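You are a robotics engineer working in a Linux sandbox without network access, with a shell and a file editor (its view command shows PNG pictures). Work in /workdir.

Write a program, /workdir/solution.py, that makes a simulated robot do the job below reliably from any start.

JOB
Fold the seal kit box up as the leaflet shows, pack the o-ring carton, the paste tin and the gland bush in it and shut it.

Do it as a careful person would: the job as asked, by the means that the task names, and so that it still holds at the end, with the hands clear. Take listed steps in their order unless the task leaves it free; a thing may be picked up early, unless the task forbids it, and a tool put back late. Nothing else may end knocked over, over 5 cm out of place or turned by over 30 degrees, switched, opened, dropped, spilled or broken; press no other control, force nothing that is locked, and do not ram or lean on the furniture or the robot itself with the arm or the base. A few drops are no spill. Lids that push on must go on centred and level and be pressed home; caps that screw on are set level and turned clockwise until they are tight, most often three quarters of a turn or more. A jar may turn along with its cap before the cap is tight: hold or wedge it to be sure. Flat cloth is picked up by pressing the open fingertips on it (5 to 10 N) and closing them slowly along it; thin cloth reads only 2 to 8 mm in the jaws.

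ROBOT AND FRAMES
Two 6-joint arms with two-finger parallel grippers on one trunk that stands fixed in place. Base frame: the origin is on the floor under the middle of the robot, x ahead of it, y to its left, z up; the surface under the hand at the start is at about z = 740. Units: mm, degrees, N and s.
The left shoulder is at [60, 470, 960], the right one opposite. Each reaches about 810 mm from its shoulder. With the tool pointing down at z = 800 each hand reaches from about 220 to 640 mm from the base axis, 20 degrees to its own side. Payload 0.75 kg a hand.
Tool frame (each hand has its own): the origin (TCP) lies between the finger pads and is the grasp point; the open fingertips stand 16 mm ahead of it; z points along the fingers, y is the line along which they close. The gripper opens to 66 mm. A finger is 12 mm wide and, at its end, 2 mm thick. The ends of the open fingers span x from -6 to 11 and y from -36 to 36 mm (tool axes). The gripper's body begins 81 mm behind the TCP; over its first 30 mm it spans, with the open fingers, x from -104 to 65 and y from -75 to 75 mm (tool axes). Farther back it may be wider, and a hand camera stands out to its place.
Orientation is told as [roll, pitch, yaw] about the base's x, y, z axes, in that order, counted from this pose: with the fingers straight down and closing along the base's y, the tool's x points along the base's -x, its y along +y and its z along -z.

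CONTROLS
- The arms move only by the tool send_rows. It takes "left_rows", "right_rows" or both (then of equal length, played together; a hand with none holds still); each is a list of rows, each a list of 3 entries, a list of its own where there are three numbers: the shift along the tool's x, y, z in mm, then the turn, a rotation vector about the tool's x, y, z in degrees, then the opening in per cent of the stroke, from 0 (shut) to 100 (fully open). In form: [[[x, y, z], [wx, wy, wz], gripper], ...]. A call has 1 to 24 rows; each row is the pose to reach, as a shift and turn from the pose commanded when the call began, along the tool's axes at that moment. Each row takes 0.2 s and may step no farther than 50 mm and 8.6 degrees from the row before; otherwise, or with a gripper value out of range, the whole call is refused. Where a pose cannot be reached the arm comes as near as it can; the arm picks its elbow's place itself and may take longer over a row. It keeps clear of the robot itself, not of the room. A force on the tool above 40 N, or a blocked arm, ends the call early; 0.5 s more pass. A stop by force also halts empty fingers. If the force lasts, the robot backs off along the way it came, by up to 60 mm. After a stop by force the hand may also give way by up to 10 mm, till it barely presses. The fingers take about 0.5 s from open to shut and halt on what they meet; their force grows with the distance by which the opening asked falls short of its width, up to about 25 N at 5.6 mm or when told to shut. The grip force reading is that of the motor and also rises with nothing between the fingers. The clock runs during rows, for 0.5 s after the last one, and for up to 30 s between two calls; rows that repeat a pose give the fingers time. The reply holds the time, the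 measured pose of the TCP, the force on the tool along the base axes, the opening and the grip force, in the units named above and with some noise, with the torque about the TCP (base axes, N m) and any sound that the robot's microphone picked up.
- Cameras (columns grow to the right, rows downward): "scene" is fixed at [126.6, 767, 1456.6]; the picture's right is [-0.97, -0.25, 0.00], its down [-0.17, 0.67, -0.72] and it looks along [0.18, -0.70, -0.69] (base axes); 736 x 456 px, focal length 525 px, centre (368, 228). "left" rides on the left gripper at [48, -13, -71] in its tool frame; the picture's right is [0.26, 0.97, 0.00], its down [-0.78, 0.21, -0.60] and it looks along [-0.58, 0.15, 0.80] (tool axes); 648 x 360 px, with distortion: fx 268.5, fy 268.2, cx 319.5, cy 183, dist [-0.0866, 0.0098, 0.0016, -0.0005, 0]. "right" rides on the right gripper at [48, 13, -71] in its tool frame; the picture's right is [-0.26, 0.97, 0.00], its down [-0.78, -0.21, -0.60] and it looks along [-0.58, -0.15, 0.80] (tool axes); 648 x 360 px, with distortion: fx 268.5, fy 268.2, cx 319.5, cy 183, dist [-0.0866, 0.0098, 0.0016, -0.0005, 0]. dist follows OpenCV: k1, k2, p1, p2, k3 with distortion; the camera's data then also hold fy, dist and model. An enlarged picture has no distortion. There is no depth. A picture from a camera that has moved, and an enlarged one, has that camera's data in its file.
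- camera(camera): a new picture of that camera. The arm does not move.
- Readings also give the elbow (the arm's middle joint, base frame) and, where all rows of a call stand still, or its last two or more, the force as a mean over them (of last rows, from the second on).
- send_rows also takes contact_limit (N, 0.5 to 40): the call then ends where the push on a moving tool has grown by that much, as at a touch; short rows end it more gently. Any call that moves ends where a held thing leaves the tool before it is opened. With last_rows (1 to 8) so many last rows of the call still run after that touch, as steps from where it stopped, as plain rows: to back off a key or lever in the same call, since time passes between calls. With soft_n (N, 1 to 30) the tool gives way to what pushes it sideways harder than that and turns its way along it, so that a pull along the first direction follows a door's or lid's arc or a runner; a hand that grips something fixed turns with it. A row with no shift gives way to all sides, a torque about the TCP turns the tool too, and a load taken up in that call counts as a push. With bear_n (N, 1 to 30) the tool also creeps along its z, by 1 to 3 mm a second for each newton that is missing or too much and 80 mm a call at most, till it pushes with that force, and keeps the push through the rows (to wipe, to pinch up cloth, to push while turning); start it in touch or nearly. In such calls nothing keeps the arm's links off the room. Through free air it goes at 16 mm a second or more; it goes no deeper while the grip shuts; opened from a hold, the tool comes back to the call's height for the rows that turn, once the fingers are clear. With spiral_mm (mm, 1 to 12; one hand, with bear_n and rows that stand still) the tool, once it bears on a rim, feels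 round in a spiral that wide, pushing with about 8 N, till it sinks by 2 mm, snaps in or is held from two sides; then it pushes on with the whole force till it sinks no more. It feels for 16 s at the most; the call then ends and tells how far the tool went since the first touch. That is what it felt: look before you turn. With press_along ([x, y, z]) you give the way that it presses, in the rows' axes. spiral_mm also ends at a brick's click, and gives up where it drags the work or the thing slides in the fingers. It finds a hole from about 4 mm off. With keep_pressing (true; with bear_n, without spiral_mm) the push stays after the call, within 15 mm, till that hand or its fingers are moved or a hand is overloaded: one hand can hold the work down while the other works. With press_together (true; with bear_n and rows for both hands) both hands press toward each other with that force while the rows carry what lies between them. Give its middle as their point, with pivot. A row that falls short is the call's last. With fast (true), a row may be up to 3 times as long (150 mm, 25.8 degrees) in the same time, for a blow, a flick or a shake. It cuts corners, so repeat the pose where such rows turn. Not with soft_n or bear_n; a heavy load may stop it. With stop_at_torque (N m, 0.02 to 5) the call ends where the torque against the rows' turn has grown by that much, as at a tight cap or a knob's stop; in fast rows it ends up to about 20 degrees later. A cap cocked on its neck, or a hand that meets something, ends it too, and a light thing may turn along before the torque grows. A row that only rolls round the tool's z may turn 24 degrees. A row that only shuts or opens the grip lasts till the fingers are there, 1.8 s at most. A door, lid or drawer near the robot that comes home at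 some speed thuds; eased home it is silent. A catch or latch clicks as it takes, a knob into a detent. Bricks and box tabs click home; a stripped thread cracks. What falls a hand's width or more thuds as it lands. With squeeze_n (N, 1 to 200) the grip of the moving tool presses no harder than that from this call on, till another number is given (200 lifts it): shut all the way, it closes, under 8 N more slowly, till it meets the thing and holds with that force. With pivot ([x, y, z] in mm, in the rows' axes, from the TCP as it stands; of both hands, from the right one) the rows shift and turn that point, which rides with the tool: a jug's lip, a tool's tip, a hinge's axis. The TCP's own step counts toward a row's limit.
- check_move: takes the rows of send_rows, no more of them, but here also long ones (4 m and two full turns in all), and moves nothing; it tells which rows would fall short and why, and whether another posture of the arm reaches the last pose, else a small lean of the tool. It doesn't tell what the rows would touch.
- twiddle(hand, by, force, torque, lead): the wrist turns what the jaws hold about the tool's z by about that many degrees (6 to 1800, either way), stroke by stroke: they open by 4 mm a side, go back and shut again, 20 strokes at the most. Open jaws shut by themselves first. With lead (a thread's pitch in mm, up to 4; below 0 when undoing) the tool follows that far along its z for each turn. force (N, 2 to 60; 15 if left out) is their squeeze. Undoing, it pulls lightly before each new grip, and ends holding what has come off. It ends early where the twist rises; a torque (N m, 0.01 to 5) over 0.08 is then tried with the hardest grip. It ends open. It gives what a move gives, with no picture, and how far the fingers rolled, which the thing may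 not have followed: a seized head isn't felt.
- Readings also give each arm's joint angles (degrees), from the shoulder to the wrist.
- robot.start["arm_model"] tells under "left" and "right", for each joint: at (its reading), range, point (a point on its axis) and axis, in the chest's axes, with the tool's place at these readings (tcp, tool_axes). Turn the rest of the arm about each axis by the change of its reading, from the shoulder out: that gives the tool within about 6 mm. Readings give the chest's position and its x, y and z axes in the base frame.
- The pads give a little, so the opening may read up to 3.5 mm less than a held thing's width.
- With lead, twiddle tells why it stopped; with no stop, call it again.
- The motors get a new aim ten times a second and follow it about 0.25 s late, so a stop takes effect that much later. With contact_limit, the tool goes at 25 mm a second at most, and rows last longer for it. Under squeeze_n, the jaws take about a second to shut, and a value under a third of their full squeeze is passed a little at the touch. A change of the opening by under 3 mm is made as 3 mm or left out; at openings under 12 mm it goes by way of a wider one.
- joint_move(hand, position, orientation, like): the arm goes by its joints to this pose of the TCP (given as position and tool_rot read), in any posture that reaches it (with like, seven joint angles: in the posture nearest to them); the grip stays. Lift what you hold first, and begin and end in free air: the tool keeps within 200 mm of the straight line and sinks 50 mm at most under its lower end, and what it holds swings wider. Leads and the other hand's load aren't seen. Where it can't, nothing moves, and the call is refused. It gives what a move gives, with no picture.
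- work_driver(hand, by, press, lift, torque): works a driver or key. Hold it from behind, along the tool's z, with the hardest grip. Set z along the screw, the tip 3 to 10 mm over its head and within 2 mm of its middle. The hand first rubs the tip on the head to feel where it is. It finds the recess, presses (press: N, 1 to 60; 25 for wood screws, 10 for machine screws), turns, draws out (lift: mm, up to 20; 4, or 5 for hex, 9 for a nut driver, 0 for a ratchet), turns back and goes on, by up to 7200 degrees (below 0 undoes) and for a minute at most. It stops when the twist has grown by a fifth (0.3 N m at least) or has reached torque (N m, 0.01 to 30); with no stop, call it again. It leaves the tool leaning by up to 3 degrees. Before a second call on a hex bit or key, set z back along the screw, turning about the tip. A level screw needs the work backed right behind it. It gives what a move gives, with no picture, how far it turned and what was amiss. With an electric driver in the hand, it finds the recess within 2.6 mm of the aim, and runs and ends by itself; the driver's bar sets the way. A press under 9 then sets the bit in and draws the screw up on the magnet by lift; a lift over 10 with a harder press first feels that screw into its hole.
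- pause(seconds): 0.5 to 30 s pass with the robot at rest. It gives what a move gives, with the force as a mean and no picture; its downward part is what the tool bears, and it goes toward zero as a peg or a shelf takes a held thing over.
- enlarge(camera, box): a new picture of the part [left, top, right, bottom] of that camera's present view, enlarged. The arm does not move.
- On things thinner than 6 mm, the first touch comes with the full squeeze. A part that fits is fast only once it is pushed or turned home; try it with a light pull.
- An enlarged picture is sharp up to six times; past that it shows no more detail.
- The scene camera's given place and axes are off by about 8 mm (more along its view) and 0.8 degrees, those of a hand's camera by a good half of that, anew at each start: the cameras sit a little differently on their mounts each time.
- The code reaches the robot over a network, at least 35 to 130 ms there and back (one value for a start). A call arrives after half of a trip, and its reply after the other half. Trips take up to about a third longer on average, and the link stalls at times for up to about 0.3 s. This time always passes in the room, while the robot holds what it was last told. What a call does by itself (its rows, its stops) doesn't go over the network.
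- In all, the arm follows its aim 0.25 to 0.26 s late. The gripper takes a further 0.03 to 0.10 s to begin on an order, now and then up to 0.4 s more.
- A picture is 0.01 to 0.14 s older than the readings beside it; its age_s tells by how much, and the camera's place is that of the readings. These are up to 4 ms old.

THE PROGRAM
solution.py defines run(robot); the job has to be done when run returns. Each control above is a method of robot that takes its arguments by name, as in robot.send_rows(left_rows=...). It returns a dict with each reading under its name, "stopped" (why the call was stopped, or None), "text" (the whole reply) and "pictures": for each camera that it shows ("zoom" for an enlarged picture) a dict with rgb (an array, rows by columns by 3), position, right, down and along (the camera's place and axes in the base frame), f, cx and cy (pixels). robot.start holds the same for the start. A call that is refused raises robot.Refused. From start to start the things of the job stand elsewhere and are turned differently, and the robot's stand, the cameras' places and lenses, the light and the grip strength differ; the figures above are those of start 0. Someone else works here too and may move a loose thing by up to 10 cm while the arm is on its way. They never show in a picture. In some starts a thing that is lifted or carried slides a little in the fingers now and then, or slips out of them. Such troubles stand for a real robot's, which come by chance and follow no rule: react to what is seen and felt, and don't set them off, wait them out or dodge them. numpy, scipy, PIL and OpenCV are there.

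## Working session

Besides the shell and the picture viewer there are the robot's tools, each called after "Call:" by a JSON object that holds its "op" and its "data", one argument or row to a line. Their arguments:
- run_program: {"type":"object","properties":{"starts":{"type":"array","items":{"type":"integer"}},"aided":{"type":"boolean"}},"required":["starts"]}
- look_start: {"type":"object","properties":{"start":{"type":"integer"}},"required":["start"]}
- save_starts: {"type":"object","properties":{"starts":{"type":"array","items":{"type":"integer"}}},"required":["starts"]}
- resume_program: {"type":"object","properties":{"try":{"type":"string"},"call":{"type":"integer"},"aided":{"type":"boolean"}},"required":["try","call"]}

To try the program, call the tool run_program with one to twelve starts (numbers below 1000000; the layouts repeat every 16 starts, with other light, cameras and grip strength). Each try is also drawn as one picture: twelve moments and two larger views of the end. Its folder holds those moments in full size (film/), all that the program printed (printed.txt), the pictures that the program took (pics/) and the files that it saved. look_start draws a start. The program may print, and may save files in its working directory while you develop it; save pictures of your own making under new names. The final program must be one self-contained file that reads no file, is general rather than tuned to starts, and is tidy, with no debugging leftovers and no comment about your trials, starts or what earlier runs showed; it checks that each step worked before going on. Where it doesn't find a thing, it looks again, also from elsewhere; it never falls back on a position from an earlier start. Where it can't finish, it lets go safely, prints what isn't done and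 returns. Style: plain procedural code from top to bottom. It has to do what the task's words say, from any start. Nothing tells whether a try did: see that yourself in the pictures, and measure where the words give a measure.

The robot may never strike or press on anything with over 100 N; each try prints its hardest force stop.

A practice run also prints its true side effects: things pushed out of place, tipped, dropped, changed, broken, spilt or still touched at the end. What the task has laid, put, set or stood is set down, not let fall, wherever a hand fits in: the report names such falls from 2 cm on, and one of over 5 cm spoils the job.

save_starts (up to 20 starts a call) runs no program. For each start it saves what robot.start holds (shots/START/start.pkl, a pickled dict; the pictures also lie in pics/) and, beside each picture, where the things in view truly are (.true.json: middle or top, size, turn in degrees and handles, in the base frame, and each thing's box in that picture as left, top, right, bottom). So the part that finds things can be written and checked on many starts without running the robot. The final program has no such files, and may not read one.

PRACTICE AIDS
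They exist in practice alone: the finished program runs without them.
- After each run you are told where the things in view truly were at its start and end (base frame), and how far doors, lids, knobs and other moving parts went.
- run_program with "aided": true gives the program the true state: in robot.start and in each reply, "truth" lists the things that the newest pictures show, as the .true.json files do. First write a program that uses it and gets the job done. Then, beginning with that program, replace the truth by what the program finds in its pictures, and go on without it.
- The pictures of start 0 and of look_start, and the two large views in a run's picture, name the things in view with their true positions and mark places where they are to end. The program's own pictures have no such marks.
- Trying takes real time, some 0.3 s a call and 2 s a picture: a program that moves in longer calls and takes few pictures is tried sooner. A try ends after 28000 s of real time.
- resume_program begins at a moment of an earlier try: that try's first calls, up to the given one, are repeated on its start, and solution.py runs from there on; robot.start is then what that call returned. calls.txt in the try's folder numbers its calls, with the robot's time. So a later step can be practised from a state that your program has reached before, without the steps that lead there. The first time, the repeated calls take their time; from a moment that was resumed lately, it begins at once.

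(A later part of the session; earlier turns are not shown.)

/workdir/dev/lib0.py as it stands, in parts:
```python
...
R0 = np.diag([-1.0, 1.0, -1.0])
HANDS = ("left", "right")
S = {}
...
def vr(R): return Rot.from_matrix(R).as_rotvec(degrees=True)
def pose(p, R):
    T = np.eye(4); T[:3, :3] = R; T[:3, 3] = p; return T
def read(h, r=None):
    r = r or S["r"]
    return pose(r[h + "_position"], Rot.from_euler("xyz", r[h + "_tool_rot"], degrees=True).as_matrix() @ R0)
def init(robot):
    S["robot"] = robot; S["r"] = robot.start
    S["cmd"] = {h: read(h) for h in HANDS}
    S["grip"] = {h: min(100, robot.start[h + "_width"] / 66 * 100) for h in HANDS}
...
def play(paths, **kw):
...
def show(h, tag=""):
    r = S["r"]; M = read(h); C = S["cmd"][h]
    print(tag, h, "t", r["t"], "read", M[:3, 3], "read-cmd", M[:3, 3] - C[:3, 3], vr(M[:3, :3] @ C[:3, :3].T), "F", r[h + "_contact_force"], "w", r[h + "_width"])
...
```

Call:
{"op": "run_program", "data": {
  "starts": [11],
  "aided": true
}}

```text
start 11: the program ran to its end; ended at 9 s after 16 calls; force stops 0; side effects: none; picture: runs/004_start11/film.png
truly, at the start (base frame, mm): seal kit box middle [429.0, 153.0, 741.0], turned 0.0 degrees; o-ring carton middle [336.0, -106.0, 750.0], turned -105.0 degrees; seal kit box inside top [429.0, 155.0, 743.0], turned 0.0 degrees; paste tin middle [562.0, -99.0, 749.0], turned 111.0 degrees; gland bush middle [432.0, -113.0, 750.0], turned 32.0 degrees; jack ram middle [432.0, -307.0, 820.0], turned -90.0 degrees; wiper ring middle [344.0, -309.0, 769.0], turned -90.0 degrees; oil tank middle [512.0, -317.0, 808.0], turned -90.0 degrees; seal kit box inner wall middle [428.0, -12.0, 741.0], turned to -0.0 degrees (shut 90.0, open 0.0);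 jack parts board middle [424.0, -359.0, 755.0], turned -90.0 degrees; seal kit box left side middle [317.0, 154.0, 741.0], turned to 0.0 degrees (shut 90.0, open 0.0); seal kit box left back ear middle [317.0, 260.0, 741.0], turned to 0.0 degrees (shut 90.0, open 0.0); top nut middle [424.0, -399.0, 771.0], turned -90.0 degrees; seal kit box back wall middle [429.0, 260.0, 741.0], turned to -0.0 degrees (shut 90.0, open 0.0); seal kit box wall top middle [428.0, 17.0, 741.0], turned to -0.0 degrees (shut 90.0, open 0.0); tank o-ring middle [332.0, -404.0, 769.0], turned -90.0 degrees
truly, at the end (base frame, mm): seal kit box middle [429.0, 153.0, 741.0], turned 0.0 degrees; o-ring carton middle [336.0, -106.0, 750.0], turned -105.0 degrees; seal kit box inside top [429.0, 155.0, 743.0], turned 0.0 degrees; paste tin middle [562.0, -99.0, 749.0], turned 111.0 degrees; gland bush middle [432.0, -113.0, 750.0], turned 32.0 degrees; seal kit box front wall middle [428.0, 46.0, 741.0], turned to -0.0 degrees (shut 90.0, open 0.0); seal kit box left side middle [317.0, 154.0, 741.0], turned to 0.0 degrees (shut 90.0, open 0.0); seal kit box back wall middle [429.0, 260.0, 741.0], turned to -0.0 degrees (shut 90.0, open 0.0); seal kit box right side middle [541.0, 153.0, 741.0], turned to 0.0 degrees (shut 90.0, open 0.0); seal kit box wall top middle [428.0, 17.0, 741.0], turned to -0.0 degrees (shut 90.0, open 0.0); seal kit box left front ear middle [316.0, 46.0, 741.0], turned to -0.0 degrees (shut 90.0, open 0.0); seal kit box left back ear middle [317.0, 260.0, 741.0], turned to 0.0 degrees (shut 90.0, open 0.0); seal kit box right front ear middle [540.0, 45.0, 741.0], turned to -0.0 degrees (shut 90.0, open 0.0); seal kit box inner wall middle [428.0, -12.0, 741.0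], turned to -0.0 degrees (shut 90.0, open 0.0); seal kit box right back ear middle [541.0, 259.0, 741.0], turned to 0.0 degrees (shut 90.0, open 0.0); jack ram middle [432.0, -307.0, 820.0], turned -90.0 degrees
truly, parts that move: seal kit box inner wall turns from 90 (shut) to 0 (open) degrees: -0 at the start, -0 to -0 on the way, -0 at the end; seal kit box left side turns from 90 (shut) to 0 (open) degrees: 0 at the start, 0 to 0 on the way, 0 at the end; seal kit box left back ear turns from 90 (shut) to 0 (open) degrees: 0 at the start, 0 to 0 on the way, 0 at the end; seal kit box back wall turns from 90 (shut) to 0 (open) degrees: -0 at the start, -0 to -0 on the way, -0 at the end; seal kit box wall top turns from 90 (shut) to 0 (open) degrees: -0 at the start, -0 to -0 on the way, -0 at the end; seal kit box front wall turns from 90 (shut) to 0 (open) degrees: -0 at the start, -0 to -0 on the way, -0 at the end; seal kit box left front ear turns from 90 (shut) to 0 (open) degrees: -0 at the start, -0 to -0 on the way, -0 at the end; seal kit box right front ear turns from 90 (shut) to 0 (open) degrees: -0 at the start, -0 to -0 on the way, -0 at the end
 left t 1.3 read [ 349.1  152.5 1049.1] read-cmd [-0.9  2.5 -0.9] [ 0.3  0.2 -0.3] F [-5.1, 6.8, -4.7] w 65.9
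 left t 2.7 read [379.2 100.1 948.7] read-cmd [-0.8  0.1 -1.3] [ 0.5 -0.3  0.1] F [-10.0, 7.1, -2.6] w 65.9
 left t 4.8 read [382.6 297.3 946.8] read-cmd [ 2.6 -2.7 -3.2] [-0.2  0.4  0.2] F [7.7, -3.5, 0.9] w 65.9
 left t 6.8 read [419.7 152.2 852.1] read-cmd [-0.3  2.2  2.1] [ 0.   0.  -0.2] F [-8.5, 6.6, 0.0] w 65.9
taken
```

```bash
cd /workdir; cat > tmp/rect.py <<'EOF'
import pickle, numpy as np, cv2
L=pickle.load(open('runs/004_start11/log.pkl','rb'))
def proj(p,P):
    d=P-p['position']; z=d@p['along']
    return p['f']*(d@p['right'])/z+p['cx'], p['f']*(d@p['down'])/z+p['cy']
sc=2.5
U,V=np.meshgrid(np.arange(-170,170,1/sc),np.arange(-220,370,1/sc),indexing='ij')
P=np.stack([429+U,153+V,742.5+0*U],-1)
acc=np.zeros(U.shape+(3,)); w=np.zeros(U.shape)
for r in L[:4]:
    p=r['pictures']['zoom']; x,y=proj(p,P)
    im=cv2.remap(p['rgb'],(x-.5).astype('f4'),(y-.5).astype('f4'),cv2.INTER_LINEAR)
    m=(x>2)&(y>2)&(x<734)&(y<454)
    acc+=im*m[...,None]; w+=m
out=(acc/np.maximum(w,1)[...,None]).astype('u1')
cv2.imwrite('tmp/rect.png',out[::-1,:,::-1])
ims=[r['pictures']['left']['rgb'] for r in L[4:]]
cv2.imwrite('tmp/a.png',np.vstack([np.hstack(ims[i:i+2]) for i in (0,2,4)])[...,::-1])
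EOF
python3 tmp/rect.py
```

```text
(no output)
```

View /workdir/tmp/rect.png

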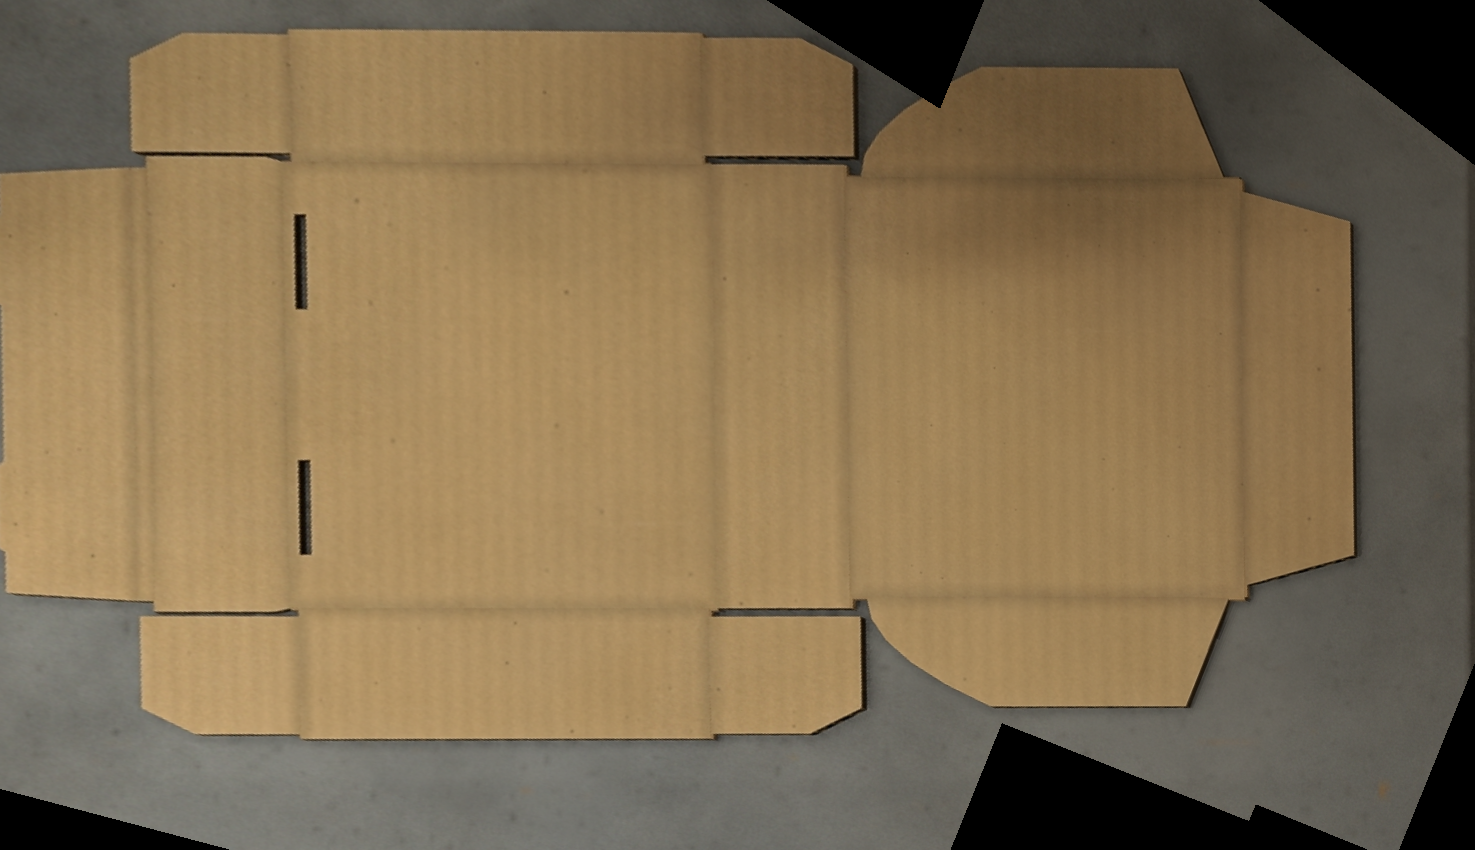

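View /workdir/tmp/a.png

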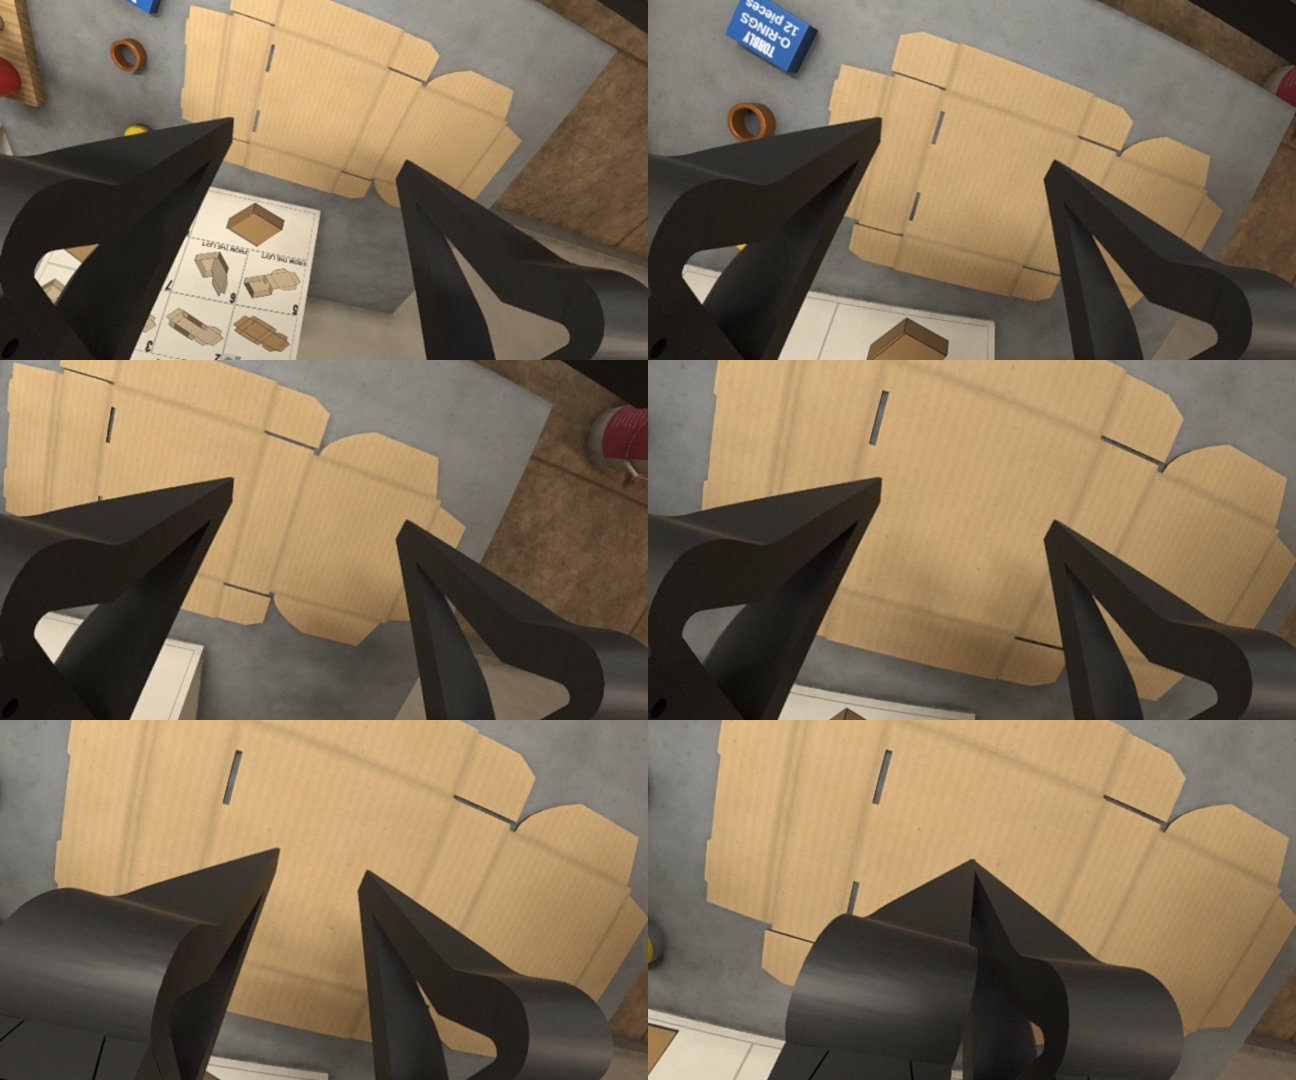

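```bash
cd /workdir; cat > tmp/rect2.py <<'EOF'
import pickle, numpy as np, cv2
from scipy.optimize import least_squares
from scipy.ndimage import map_coordinates, gaussian_filter
from scipy.spatial.transform import Rotation as Rot
L=pickle.load(open('runs/004_start11/log.pkl','rb'))
def proj(p,P,x):
    d=(P-p['position']-x[:3])@Rot.from_rotvec(x[3:6]).as_matrix(); z=d@p['along']
    return p['f']*(d@p['right'])/z+p['cx'], p['f']*(d@p['down'])/z+p['cy']
sc=2.5
U,V=np.meshgrid(np.arange(-170,170,1/sc),np.arange(-220,370,1/sc),indexing='ij')
def rect(x):
    P=np.stack([429+U,153+V,742.5+0*U],-1)
    acc=np.zeros(U.shape+(3,)); w=np.zeros(U.shape)
    for r in L[:4]:
        p=r['pictures']['zoom']; a,b=proj(p,P,x)
        im=cv2.remap(p['rgb'],(a-.5).astype('f4'),(b-.5).astype('f4'),cv2.INTER_LINEAR)
        m=(a>2)&(b>2)&(a<734)&(b<454)
        acc+=im*m[...,None]; w+=m
    return (acc/np.maximum(w,1)[...,None])
x=np.zeros(6); out=rect(x); g=gaussian_filter(out.sum(2),2)
# creases: (axis, value, samples, first guess in this picture)
obs=[]
def find(ax,val,others,guess):
    for o in others:
        t=np.arange(-7,7,.1)+guess
        oo=o+np.arange(-8,8,1.)
        T,O=np.meshgrid(t,oo)
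        u,v=(T,O) if ax==0 else (O,T)
        pr=map_coordinates(g,[(u+170)*sc,(v+220)*sc],order=1).mean(0)
        pr=pr-np.linspace(pr[0],pr[-1],len(pr)); w=np.maximum(-pr-0.5*(-pr).max(),0)
        t0=(t*w).sum()/w.sum()
        obs.append((ax,val,(t0,o) if ax==0 else (o,t0)))
find(0,86.5,[-80,-40,0,40],105); find(0,-86.5,[-80,-40,0,40],-73)
find(0,81.6,[150,200,250],98.5); find(0,-81.6,[150,200,250],-69.5)
find(1,-81.5,[10,20],-104); find(1,81.6,[-50,0,50,80],66); find(1,132.4,[-50,0,50,80],120); find(1,286,[-40,0,50,70],276)
p=L[0]['pictures']['zoom']
px=np.array([proj(p,np.array([429+o[2][0],153+o[2][1],742.5]),x) for o in obs])
def back(px,x):
    d=((px[:,:1]-p['cx'])/p['f']*p['right']+(px[:,1:]-p['cy'])/p['f']*p['down']+p['along'])@Rot.from_rotvec(x[3:6]).as_matrix().T
    o=p['position']+x[:3]
    return (o+d*((742.5-o[2])/d[:,2:]))[:,:2]-[429,153]
def res(x):
    q=back(px,x); return np.r_[[q[i,o[0]]-o[1] for i,o in enumerate(obs)], x[:3]*0.01]
s=least_squares(res,x); print(s.x, np.round(s.fun,1))
out=rect(s.x).astype('u1')
cv2.imwrite('tmp/rect.png',out[::-1,:,::-1])
m=((out[...,0].astype(int)-out[...,2])>35).astype('u1')
cs,_=cv2.findContours(m,cv2.RETR_LIST,cv2.CHAIN_APPROX_NONE)
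for c in cs:
    if len(c)>100:
        a=cv2.approxPolyDP(c,1.5,True)[:,0]
        print([(round(y/sc-170,1),round(x/sc-220,1)) for x,y in a.tolist()])
EOF
python3 tmp/rect2.py; python3 - <<'EOF'
import json
for s in range(16):
    d={}
    for c in ['scene','left','right']:
        for t in json.load(open(f'/workdir/shots/{s}/pics/000_{c}.true.json'))['things']: d[t['name']]=t
    print(s, [d[n]['centre'] for n in ['jack ram','oil tank','wiper ring'] if n in d])
EOF
```

```text
[-3.29506262e+00 -1.07417512e+01 -9.72541067e-01  1.84260274e-02
  1.09990393e-02  4.90761617e-03] [ 0.1 -0.2 -0.2 -0.2  0.2 -0.   0.1  0.   0.3  0.1  0.3 -0.3  0.  -0.3
 -0.4 -0.4  0.2  0.3  0.7  0.5  0.1 -0.2 -0.1 -0.  -0.1 -0.3 -0.3 -0.1
 -0.  -0.1 -0. ]
[(29.6, -76.0), (30.8, -74.0), (64.4, -74.0), (66.4, -75.2), (66.4, -77.2), (65.2, -78.4), (30.8, -78.4)]
[(-65.6, -76.0), (-64.4, -74.0), (-30.4, -74.0), (-28.8, -74.8), (-28.8, -77.6), (-29.6, -78.4), (-64.8, -78.4)]
[(-79.6, -190.8), (-65.2, -190.8), (-62.4, -193.6), (-34.4, -194.0), (-31.6, -193.6), (-29.2, -190.8), (30.0, -190.4), (33.2, -193.6), (63.2, -193.6), (66.4, -190.4), (80.8, -190.4), (82.8, -169.6), (84.0, -135.2), (88.8, -133.6), (88.8, -93.6), (90.0, -94.0), (90.0, -138.0), (90.8, -139.6), (125.6, -140.0), (136.0, -120.0), (135.6, -82.8), (136.0, -80.4), (137.6, -79.2), (138.0, 40.8), (137.6, 77.2), (135.6, 80.8), (135.6, 116.8), (125.2, 136.4), (90.4, 136.4), (90.0, 80.0), (88.4, 79.2), (86.4, 82.4), (86.8, 131.6), (85.6, 134.0), (84.0, 134.0), (82.4, 135.6), (82.4, 138.8), (83.2, 139.6), (91.6, 141.2), (98.8, 146.0), (106.8, 154.4), (112.8, 163.6), (108.8, 170.0), (118.4, 174.0), (124.8, 186.0), (124.8, 262.0), (82.8, 279.6), (82.0, 286.4), (81.2, 287.2), (77.6, 287.2), (76.4, 288.8), (66.0, 328.0), (64.8, 328.8), (-64.8,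 328.8), (-76.0, 288.4), (-77.2, 287.2), (-81.2, 287.6), (-82.4, 286.4), (-82.8, 280.0), (-124.4, 262.4), (-124.4, 186.8), (-115.2, 168.4), (-107.2, 156.0), (-98.4, 146.4), (-89.6, 140.8), (-83.2, 139.6), (-82.4, 136.0), (-83.6, 134.4), (-86.0, 134.0), (-86.0, 83.2), (-87.6, 80.0), (-89.2, 80.4), (-89.2, 136.0), (-90.0, 136.8), (-125.2, 136.8), (-135.2, 116.4), (-135.2, 80.4), (-137.2, 78.8), (-137.2, -78.4), (-135.2, -81.6), (-135.6, -116.8), (-134.8, -120.8), (-124.8, -140.0), (-90.0, -140.0), (-89.2, -134.4), (-89.6, -80.4), (-88.8, -79.6), (-87.2, -80.4), (-88.0, -131.2), (-87.2, -134.4), (-85.2, -134.4), (-83.6, -136.0), (-81.2, -185.2)]
0 [[382.0, -307.0, 820.0], [462.0, -317.0, 808.0], [294.0, -309.0, 769.0]]
1 [[382.0, -257.0, 820.0], [462.0, -267.0, 808.0], [294.0, -259.0, 769.0]]
2 [[432.0, -207.0, 820.0], [512.0, -217.0, 808.0], [344.0, -209.0, 769.0]]
3 [[482.0, -407.0, 820.0], [562.0, -417.0, 808.0], [394.0, -409.0, 769.0]]
4 [[382.0, -357.0, 820.0], [462.0, -367.0, 808.0], [294.0, -359.0, 769.0]]
5 [[432.0, -307.0, 820.0], [512.0, -317.0, 808.0], [344.0, -309.0, 769.0]]
6 [[382.0, -357.0, 820.0], [462.0, -367.0, 808.0], [294.0, -359.0, 769.0]]
7 [[482.0, -207.0, 820.0], [562.0, -217.0, 808.0], [394.0, -209.0, 769.0]]
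8 [[382.0, -307.0, 820.0], [462.0, -317.0, 808.0], [294.0, -309.0, 769.0]]
9 [[432.0, -257.0, 820.0], [512.0, -267.0, 808.0], [344.0, -259.0, 769.0]]
10 [[432.0, -307.0, 820.0], [344.0, -309.0, 769.0]]
11 [[432.0, -307.0, 820.0], [512.0, -317.0, 808.0], [344.0, -309.0, 769.0]]
12 [[432.0, -407.0, 820.0], [512.0, -417.0, 808.0], [344.0, -409.0, 769.0]]
13 [[432.0, -307.0, 820.0], [512.0, -317.0, 808.0], [344.0, -309.0, 769.0]]
14 [[432.0, -207.0, 820.0], [512.0, -217.0, 808.0], [344.0, -209.0, 769.0]]
15 [[382.0, -307.0, 820.0], [294.0, -309.0, 769.0]]
```

```bash
cd /workdir; cat > dev/kin.py <<'EOF'
SIDE = {"left": -1.0, "right": 1.0}
def rx(a): c, s = np.cos(np.radians(a)), np.sin(np.radians(a)); return np.array([[1, 0, 0], [0, c, -s], [0, s, c]])
def ry(a): c, s = np.cos(np.radians(a)), np.sin(np.radians(a)); return np.array([[c, 0, s], [0, 1, 0], [-s, 0, c]])
def rz(a): c, s = np.cos(np.radians(a)), np.sin(np.radians(a)); return np.array([[c, -s, 0], [s, c, 0], [0, 0, 1]])
TOOL = np.array([[0, 0, 1.0], [0, 1, 0], [-1, 0, 0]])
LT = 199.8
def chain(h, q):
    s = SIDE[h]
    sh = np.array([60, -470 * s, 960.0])
    R1 = rz(s * q[0]); R2 = R1 @ ry(q[1]); el = sh + R2 @ [60, 0, 300]
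    R3 = R2 @ ry(q[2] - 90); wr = el + R3 @ [300, 0, 0]
    R4 = R3 @ rx(s * q[3]); R5 = R4 @ ry(q[4]); R6 = R5 @ rx(s * q[5])
    pts = np.array([sh, sh, el, wr, wr, wr])
    ax = np.array([[0, 0, s], R1[:, 1], R1[:, 1], s * R3[:, 0], R4[:, 1], s * R5[:, 0]])
    return pose(wr + R6[:, 0] * LT, R6 @ TOOL), pts, ax
def fk(h, q): return chain(h, q)[0]
def joints(h, r=None):
    return np.delete(np.array((r or S["r"])[h + "_joint angles"], float), 2)
LIM = np.array([[-175, 175], [-104, 70], [2, 178], [-175, 175], [-105, 126], [-175, 175.0]])
def ik(h, T, near=None):
    s = SIDE[h]
    d = T[:3, 3] - T[:3, 2] * LT - [60, -470 * s, 960]
    a, L = np.hypot(60, 300), np.linalg.norm(d)
    if L > a + 299.9: return None
    q0 = s * np.degrees(np.arctan2(d[1], d[0]))
    up = np.degrees(np.arctan2(np.hypot(d[0], d[1]), d[2]) - np.arccos((a * a + L * L - 9e4) / (2 * a * L)))
    q1 = up - np.degrees(np.arctan2(60, 300))
    q2 = up + 180 - np.degrees(np.arccos((a * a + 9e4 - L * L) / (600 * a))) - q1
    M = (rz(s * q0) @ ry(q1 + q2 - 90)).T @ T[:3, :3] @ TOOL.T
    e = Rot.from_matrix(M).as_euler("XYX", degrees=True)
    sols = [np.array([q0, q1, q2, s * e[0], e[1], s * e[2]]), np.array([q0, q1, q2, s * e[0] + 180, -e[1], s * e[2] + 180])]
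    sols = [(q + 180) % 360 - 180 for q in sols]
    near = np.array([q0, q1, q2, 0, 60, 0]) if near is None else near
    return min(sols, key=lambda q: abs(q - near)[3:5].sum())
def lean(az, tilt, roll=0):
    """tool whose wrist lies toward bearing az, tilt degrees off the vertical; roll 0: camera on the under side"""
    return rz(az) @ ry(tilt) @ rz(180 + roll) @ R0
EOF
cat > tmp/t.py <<'EOF'
exec(open('dev/lib0.py').read()); exec(open('dev/kin.py').read())
np.set_printoptions(precision=2)
for s in range(6):
    d=pickle.load(open(f'shots/{s}/start.pkl','rb'))
    for h in HANDS:
        q=joints(h,d); T=fk(h,q); M=read(h,d)
        p=d['pictures'][h]; C=np.linalg.inv(M)@pose(p['position'],np.column_stack([p['right'],p['down'],p['along']]))
        print(h, T[:3,3]-M[:3,3], vr(T[:3,:3]@M[:3,:3].T), ik(h,M)-q, C[:3,3], vr(C[:3,:3]))
print(lean(0,30),lean(90,30))
EOF
python3 tmp/t.py
```

```text
left [ 0.27 -0.31 -0.23] [-0.    0.03  0.02] [ 0.   -0.1   0.1  -0.02 -0.02 -0.01] [ 46.86 -12.16 -69.97] [-31.31 -24.04  72.46]
right [ 0.45  0.24 -0.25] [-0.07  0.05 -0.  ] [ 0.01 -0.16  0.16  0.02 -0.09  0.  ] [ 46.57  12.81 -69.66] [-25.74 -33.44 100.89]
left [ 0.23 -0.34  0.6 ] [-0.03  0.03  0.02] [ 0.01 -0.06  0.19 -0.04 -0.14 -0.01] [ 47.16 -13.45 -70.29] [-31.22 -23.98  72.36]
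right [ 0.22  0.75 -0.12] [ 0.11  0.05 -0.01] [ 0.01 -0.12  0.17 -0.11  0.01  0.01] [ 47.81  11.8  -70.08] [-25.7  -33.39 100.78]
left [-0.08 -0.22  0.09] [-0.06  0.11 -0.09] [ 0.03 -0.04  0.07 -0.12 -0.05  0.12] [ 46.96 -11.86 -70.17] [-31.18 -23.91  72.4 ]
right [ 0.1   0.46 -0.47] [-0.03  0.16  0.09] [ 0.02 -0.18  0.16 -0.1  -0.1   0.12] [ 46.89  12.66 -70.02] [-25.69 -33.31 100.7 ]
left [ 0.43 -0.13 -0.07] [-0.03  0.11 -0.  ] [ 0.08 -0.12  0.19 -0.11 -0.1   0.07] [ 49.53 -12.43 -69.97] [-31.03 -24.09  72.45]
right [0.35 0.28 0.03] [-0.05  0.01 -0.  ] [-0.02 -0.1   0.15  0.03 -0.08 -0.03] [ 48.98  14.03 -70.01] [-25.6  -33.56 100.83]
left [ 0.18 -0.59 -0.4 ] [-0.04  0.02  0.02] [-0.01 -0.12  0.11 -0.04  0.03 -0.02] [ 48.63 -13.9  -70.32] [-31.2  -23.98  72.35]
right [ 0.39  0.37 -0.25] [0.03 0.07 0.09] [ 0.03 -0.13  0.14 -0.07 -0.04  0.14] [ 49.06  12.37 -70.24] [-25.71 -33.23 100.7 ]
left [ 0.19 -0.6  -0.25] [-0.07 -0.01 -0.09] [-0.01 -0.08  0.08 -0.04  0.06  0.08] [ 48.25 -14.34 -70.02] [-31.15 -24.08  72.44]
right [ 0.25 -0.12 -0.16] [ 0.    0.04 -0.01] [ 0.05 -0.04  0.04 -0.03 -0.02  0.04] [ 49.05  11.87 -69.73] [-25.74 -33.49 100.82]
[[ 0.87 -0.   -0.5 ]
 [-0.   -1.    0.  ]
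 [-0.5   0.   -0.87]] [[ 0.    1.   -0.  ]
 [ 0.87 -0.   -0.5 ]
 [-0.5   0.   -0.87]]
```

```bash
cd /workdir; cat >> dev/kin.py <<'EOF'
def jline(h, qa, qb, g, step=40, turn=8):
    Ts = [fk(h, qa + (qb - qa) * s) for s in np.linspace(0, 1, 41)]
    d = max(max(np.linalg.norm(A[:3, 3] - B[:3, 3]) / step, np.linalg.norm(vr(A[:3, :3].T @ B[:3, :3])) / turn) for A, B in zip(Ts, Ts[1:]))
    n = int(np.ceil(d * 40 + 1e-6))
    return [(fk(h, qa + (qb - qa) * (i + 1) / n), g) for i in range(n)]
def jgo(h, T, g=None, **kw):
    g = S["grip"][h] if g is None else g
    qa = ik(h, S["cmd"][h], joints(h))
    if qa is None: qa = joints(h)
    qb = ik(h, T, qa)
    return play({h: jline(h, qa, qb, g, 38, 7.5)}, **kw)
def cam_in_tool(h):
    s = SIDE[h]
    return pose([48, 13 * s, -71], Rot.from_matrix(np.column_stack([[-0.26 * s, 0.97, 0], [-0.78, -0.21 * s, -0.6], [-0.58, -0.15 * s, 0.8]])).as_matrix())
EOF
cat > dev/e2.py <<'EOF'
def run(robot):
    init(robot)
    box = [t for t in robot.start["truth"] if t["name"] == "seal kit box"][0]
    c = np.array(box["centre"]); rng = np.random.default_rng(int(c[0]))
    log = [robot.start]
    for h in HANDS:
        o = "right" if h == "left" else "left"
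        jgo(h, fk(h, np.array([30, 0, 70, 0, 90, 30.])))
        jgo(o, fk(o, np.array([0, -10, 80, 0, 90, 0.])))
        n = 0
        while n < 24:
            p = c + [rng.uniform(-70, 50), rng.uniform(-100, 100), rng.uniform(90, 190)]
            T = pose(p, lean(rng.uniform(-180, 180), rng.uniform(5, 50), rng.uniform(-180, 180)))
            q = ik(h, T)
            if q is None or q[4] < 15 or q[4] > 120 or abs(q[3]) > 80 or abs(q[5]) > 165 or q[2] < 25 or q[1] > 66: continue
            C = T @ cam_in_tool(h); d = C[:3, :3] @ [0, -0.2, 1]
            hit = C[:3, 3] + d * (740 - C[2, 3]) / d[2]
            if d[2] > -0.7 or np.linalg.norm(hit - c) > 80: continue
            qa = joints(h)
            path = [fk(h, qa + (q - qa) * s) for s in np.linspace(0, 1, 10)]
            pts = np.array([[(P @ [x, y, z, 1])[:3] for x, y, z in ((0, 0, 16), (-104, 75, -81), (-104, -75, -81), (65, 75, -81), (65, -75, -81), (-104, 0, -140))] for P in path]).reshape(-1, 3)
            if pts[:, 2].min() < 790 or (pts[:, 0] - 0.3 * (pts[:, 2] - 740)).max() > 520 or ((pts[:, 0] < 200) & (pts[:, 2] < 870)).any() or pts[:, 1].min() < -230: continue
            jgo(h, T); m = S["r"]
            r = robot.camera(camera=h); r["move"] = m; r["hand"] = h; r["cmd"] = S["cmd"][h]; log.append(r); n += 1
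            show(h); 
    print(r["text"], r.keys())
    pickle.dump(log, open("log.pkl", "wb"))
EOF
cat dev/lib0.py dev/kin.py dev/e2.py > solution.py
```

```text
(no output)
```

Call:
{"op": "run_program", "data": {
  "starts": [12,8],
  "aided": true
}}

```text
start 12: the simulator could not run this start; take another

start 8: the simulator could not run this start; take another
```

```bash
cd /workdir; ls -la runs runs/00[5-9]* 2>/dev/null | head -30; cat > dev/fake.py <<'EOF'
"""Offline stand-in for the robot: ideal arms, no contact; catches hangs and bad rows."""
import sys, pickle, numpy as np, json
from scipy.spatial.transform import Rotation as Rot
ns = {}; exec(open(sys.argv[1]).read(), ns)
st = int(sys.argv[2])
class Fake:
    class Refused(Exception): pass
    def __init__(s):
        s.start = pickle.load(open(f"/workdir/shots/{st}/start.pkl", "rb"))
        s.start["truth"] = [t for c in ("scene", "left", "right") for t in json.load(open(f"/workdir/shots/{st}/pics/000_{c}.true.json"))["things"]]
        s.T = {h: ns["read"](h, s.start) for h in ("left", "right")}
        s.r = dict(s.start); s.n = 0
    def send_rows(s, **kw):
        s.n += 1; r = dict(s.r)
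        for h in s.T:
            rows = kw.get(h + "_rows")
            if not rows: continue
            assert len(rows) <= 24
            P = s.T[h]; q = ns["joints"](h, r)
            for p, w, g in rows:
                T = s.T[h] @ ns["pose"](p, ns["rv"](w))
                assert np.linalg.norm(T[:3, 3] - P[:3, 3]) <= 50 and np.linalg.norm(ns["vr"](T[:3, :3] @ P[:3, :3].T)) <= 8.6 and 0 <= g <= 100
                P = T; q2 = ns["ik"](h, T, q)
                if q2 is None or (q2 < ns["LIM"][:, 0]).any() or (q2 > ns["LIM"][:, 1]).any(): print("UNREACHABLE", h, T[:3, 3], q2)
                else: q = q2
            s.T[h] = P; r[h + "_position"] = P[:3, 3].tolist(); r[h + "_width"] = g * .66
            r[h + "_tool_rot"] = Rot.from_matrix(P[:3, :3] @ ns["R0"]).as_euler("xyz", degrees=True).tolist()
            r[h + "_joint angles"] = np.insert(q, 2, 0).tolist()
        s.r = r; return r
    def camera(s, camera): s.n += 1; return dict(s.r)
    def pause(s, seconds): s.n += 1; return dict(s.r)
    def enlarge(s, camera, box): s.n += 1; return dict(s.r, pictures={"zoom": s.start["pictures"][camera]})
f = Fake(); ns["run"](f); print("calls", f.n)
EOF
cd tmp; timeout 40 python3 ../dev/fake.py ../solution.py 12 | cut -c1-80 | tail -8; echo rc ${PIPESTATUS[0]}; timeout 20 python3 -u ../dev/fake.py ../solution.py 8 | wc -l
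```

```text
runs:
total 28
drwxr-xr-x 7 agent agent 4096 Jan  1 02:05 .
drwxr-xr-x 8 agent agent 4096 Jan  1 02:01 ..
drwxr-xr-x 4 agent agent 4096 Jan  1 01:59 002_start5
drwxr-xr-x 4 agent agent 4096 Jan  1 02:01 003_start11
drwxr-xr-x 4 agent agent 4096 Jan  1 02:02 004_start11
drwxr-xr-x 4 agent agent 4096 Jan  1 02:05 005_start12
drwxr-xr-x 4 agent agent 4096 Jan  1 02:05 005_start8

runs/005_start12:
total 28
drwxr-xr-x 4 agent agent 4096 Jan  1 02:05 .
drwxr-xr-x 7 agent agent 4096 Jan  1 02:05 ..
drwxr-xr-x 2 agent agent 4096 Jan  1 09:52 .link
drwxr-xr-x 2 agent agent 4096 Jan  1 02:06 pics
-rw-r--r-- 1 agent agent 2568 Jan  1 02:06 printed.txt
-rw-r--r-- 1 agent agent 7261 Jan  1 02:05 solution.py

runs/005_start8:
total 28
drwxr-xr-x 4 agent agent 4096 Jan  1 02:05 .
drwxr-xr-x 7 agent agent 4096 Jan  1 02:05 ..
drwxr-xr-x 2 agent agent 4096 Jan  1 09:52 .link
drwxr-xr-x 2 agent agent 4096 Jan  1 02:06 pics
-rw-r--r-- 1 agent agent 2559 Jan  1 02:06 printed.txt
-rw-r--r-- 1 agent agent 7261 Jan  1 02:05 solution.py
rc 124
24
```

```bash
cd /workdir; sed -i 's/^def init(robot):/def init(robot, limit=500):\n    import faulthandler, sys; faulthandler.dump_traceback_later(limit, exit=True, file=sys.__stderr__)/' dev/lib0.py
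python3 - <<'EOF'
s=open('dev/e2.py').read()
s=s.replace('for h in HANDS:','for h in ("right",):').replace('''        while n < 24:
''','''        for _ in range(20000):
            if n >= 24: break
''').replace('np.array([30, 0, 70, 0, 90, 30.])','np.array([52, 20, 65, 0, 90, 50.])').replace('''        jgo(h, fk(h, np.array([52, 20, 65, 0, 90, 50.])))
        jgo(o, fk(o, np.array([0, -10, 80, 0, 90, 0.])))
''','''        jgo(o, fk(o, np.array([0, -10, 80, 0, 90, 0.])))
        jgo(h, pose([330, -50, 1000], R0))
''')
open('dev/e2.py','w').write(s)
EOF
cat dev/lib0.py dev/kin.py dev/e2.py > solution.py; cd tmp; for s in 12 8; do timeout 60 python3 ../dev/fake.py ../solution.py $s | cut -c1-80 | tail -2; done; ls ../runs/005_start12/pics | head -12; cat ../runs/005_start12/printed.txt | head -5
```

```text
chest axes: [[1.0, 0.0, 0.0], [0.0, 1.0, 0.0], [0.0, 0.0, 1.0]] dict_keys(['stop
calls 53
chest axes: [[1.0, -0.0002, 0.0], [0.0002, 1.0, 0.0], [0.0, 0.0, 1.0]] dict_keys
calls 56
000_left.json
000_left.png
000_right.json
000_right.png
000_scene.json
000_scene.png
005_left.json
005_left.png
007_left.json
007_left.png
010_left.json
010_left.png
 left t 7.2 read [245.2  76.5 931.6] read-cmd [ 2.  -0.1  6. ] [-1.  -0.2  0.6] F [-0.2, -1.5, 2.5] w 66.0
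 left t 10.8 read [344.8  48.1 896.5] read-cmd [-2.9 -0.2  0.9] [-0.2 -0.2 -0.7] F [-8.5, 10.1, -1.0] w 66.0
 left t 13.3 read [326.5 101.9 843.8] read-cmd [ 1.   0.1 -4.3] [ 0.2  0.8 -0.3] F [5.0, -5.8, -3.1] w 66.0
 left t 15.0 read [249.3 127.  907.2] read-cmd [ 3.3 -1.4 -0.8] [0.3 0.1 0.2] F [3.4, -5.3, -1.4] w 66.0
 left t 23.5 read [295.5  59.4 919.7] read-cmd [-2.9  0.7  1.8] [-0.2  0.2  0.1] F [-4.5, 7.9, -0.4] w 66.0
```

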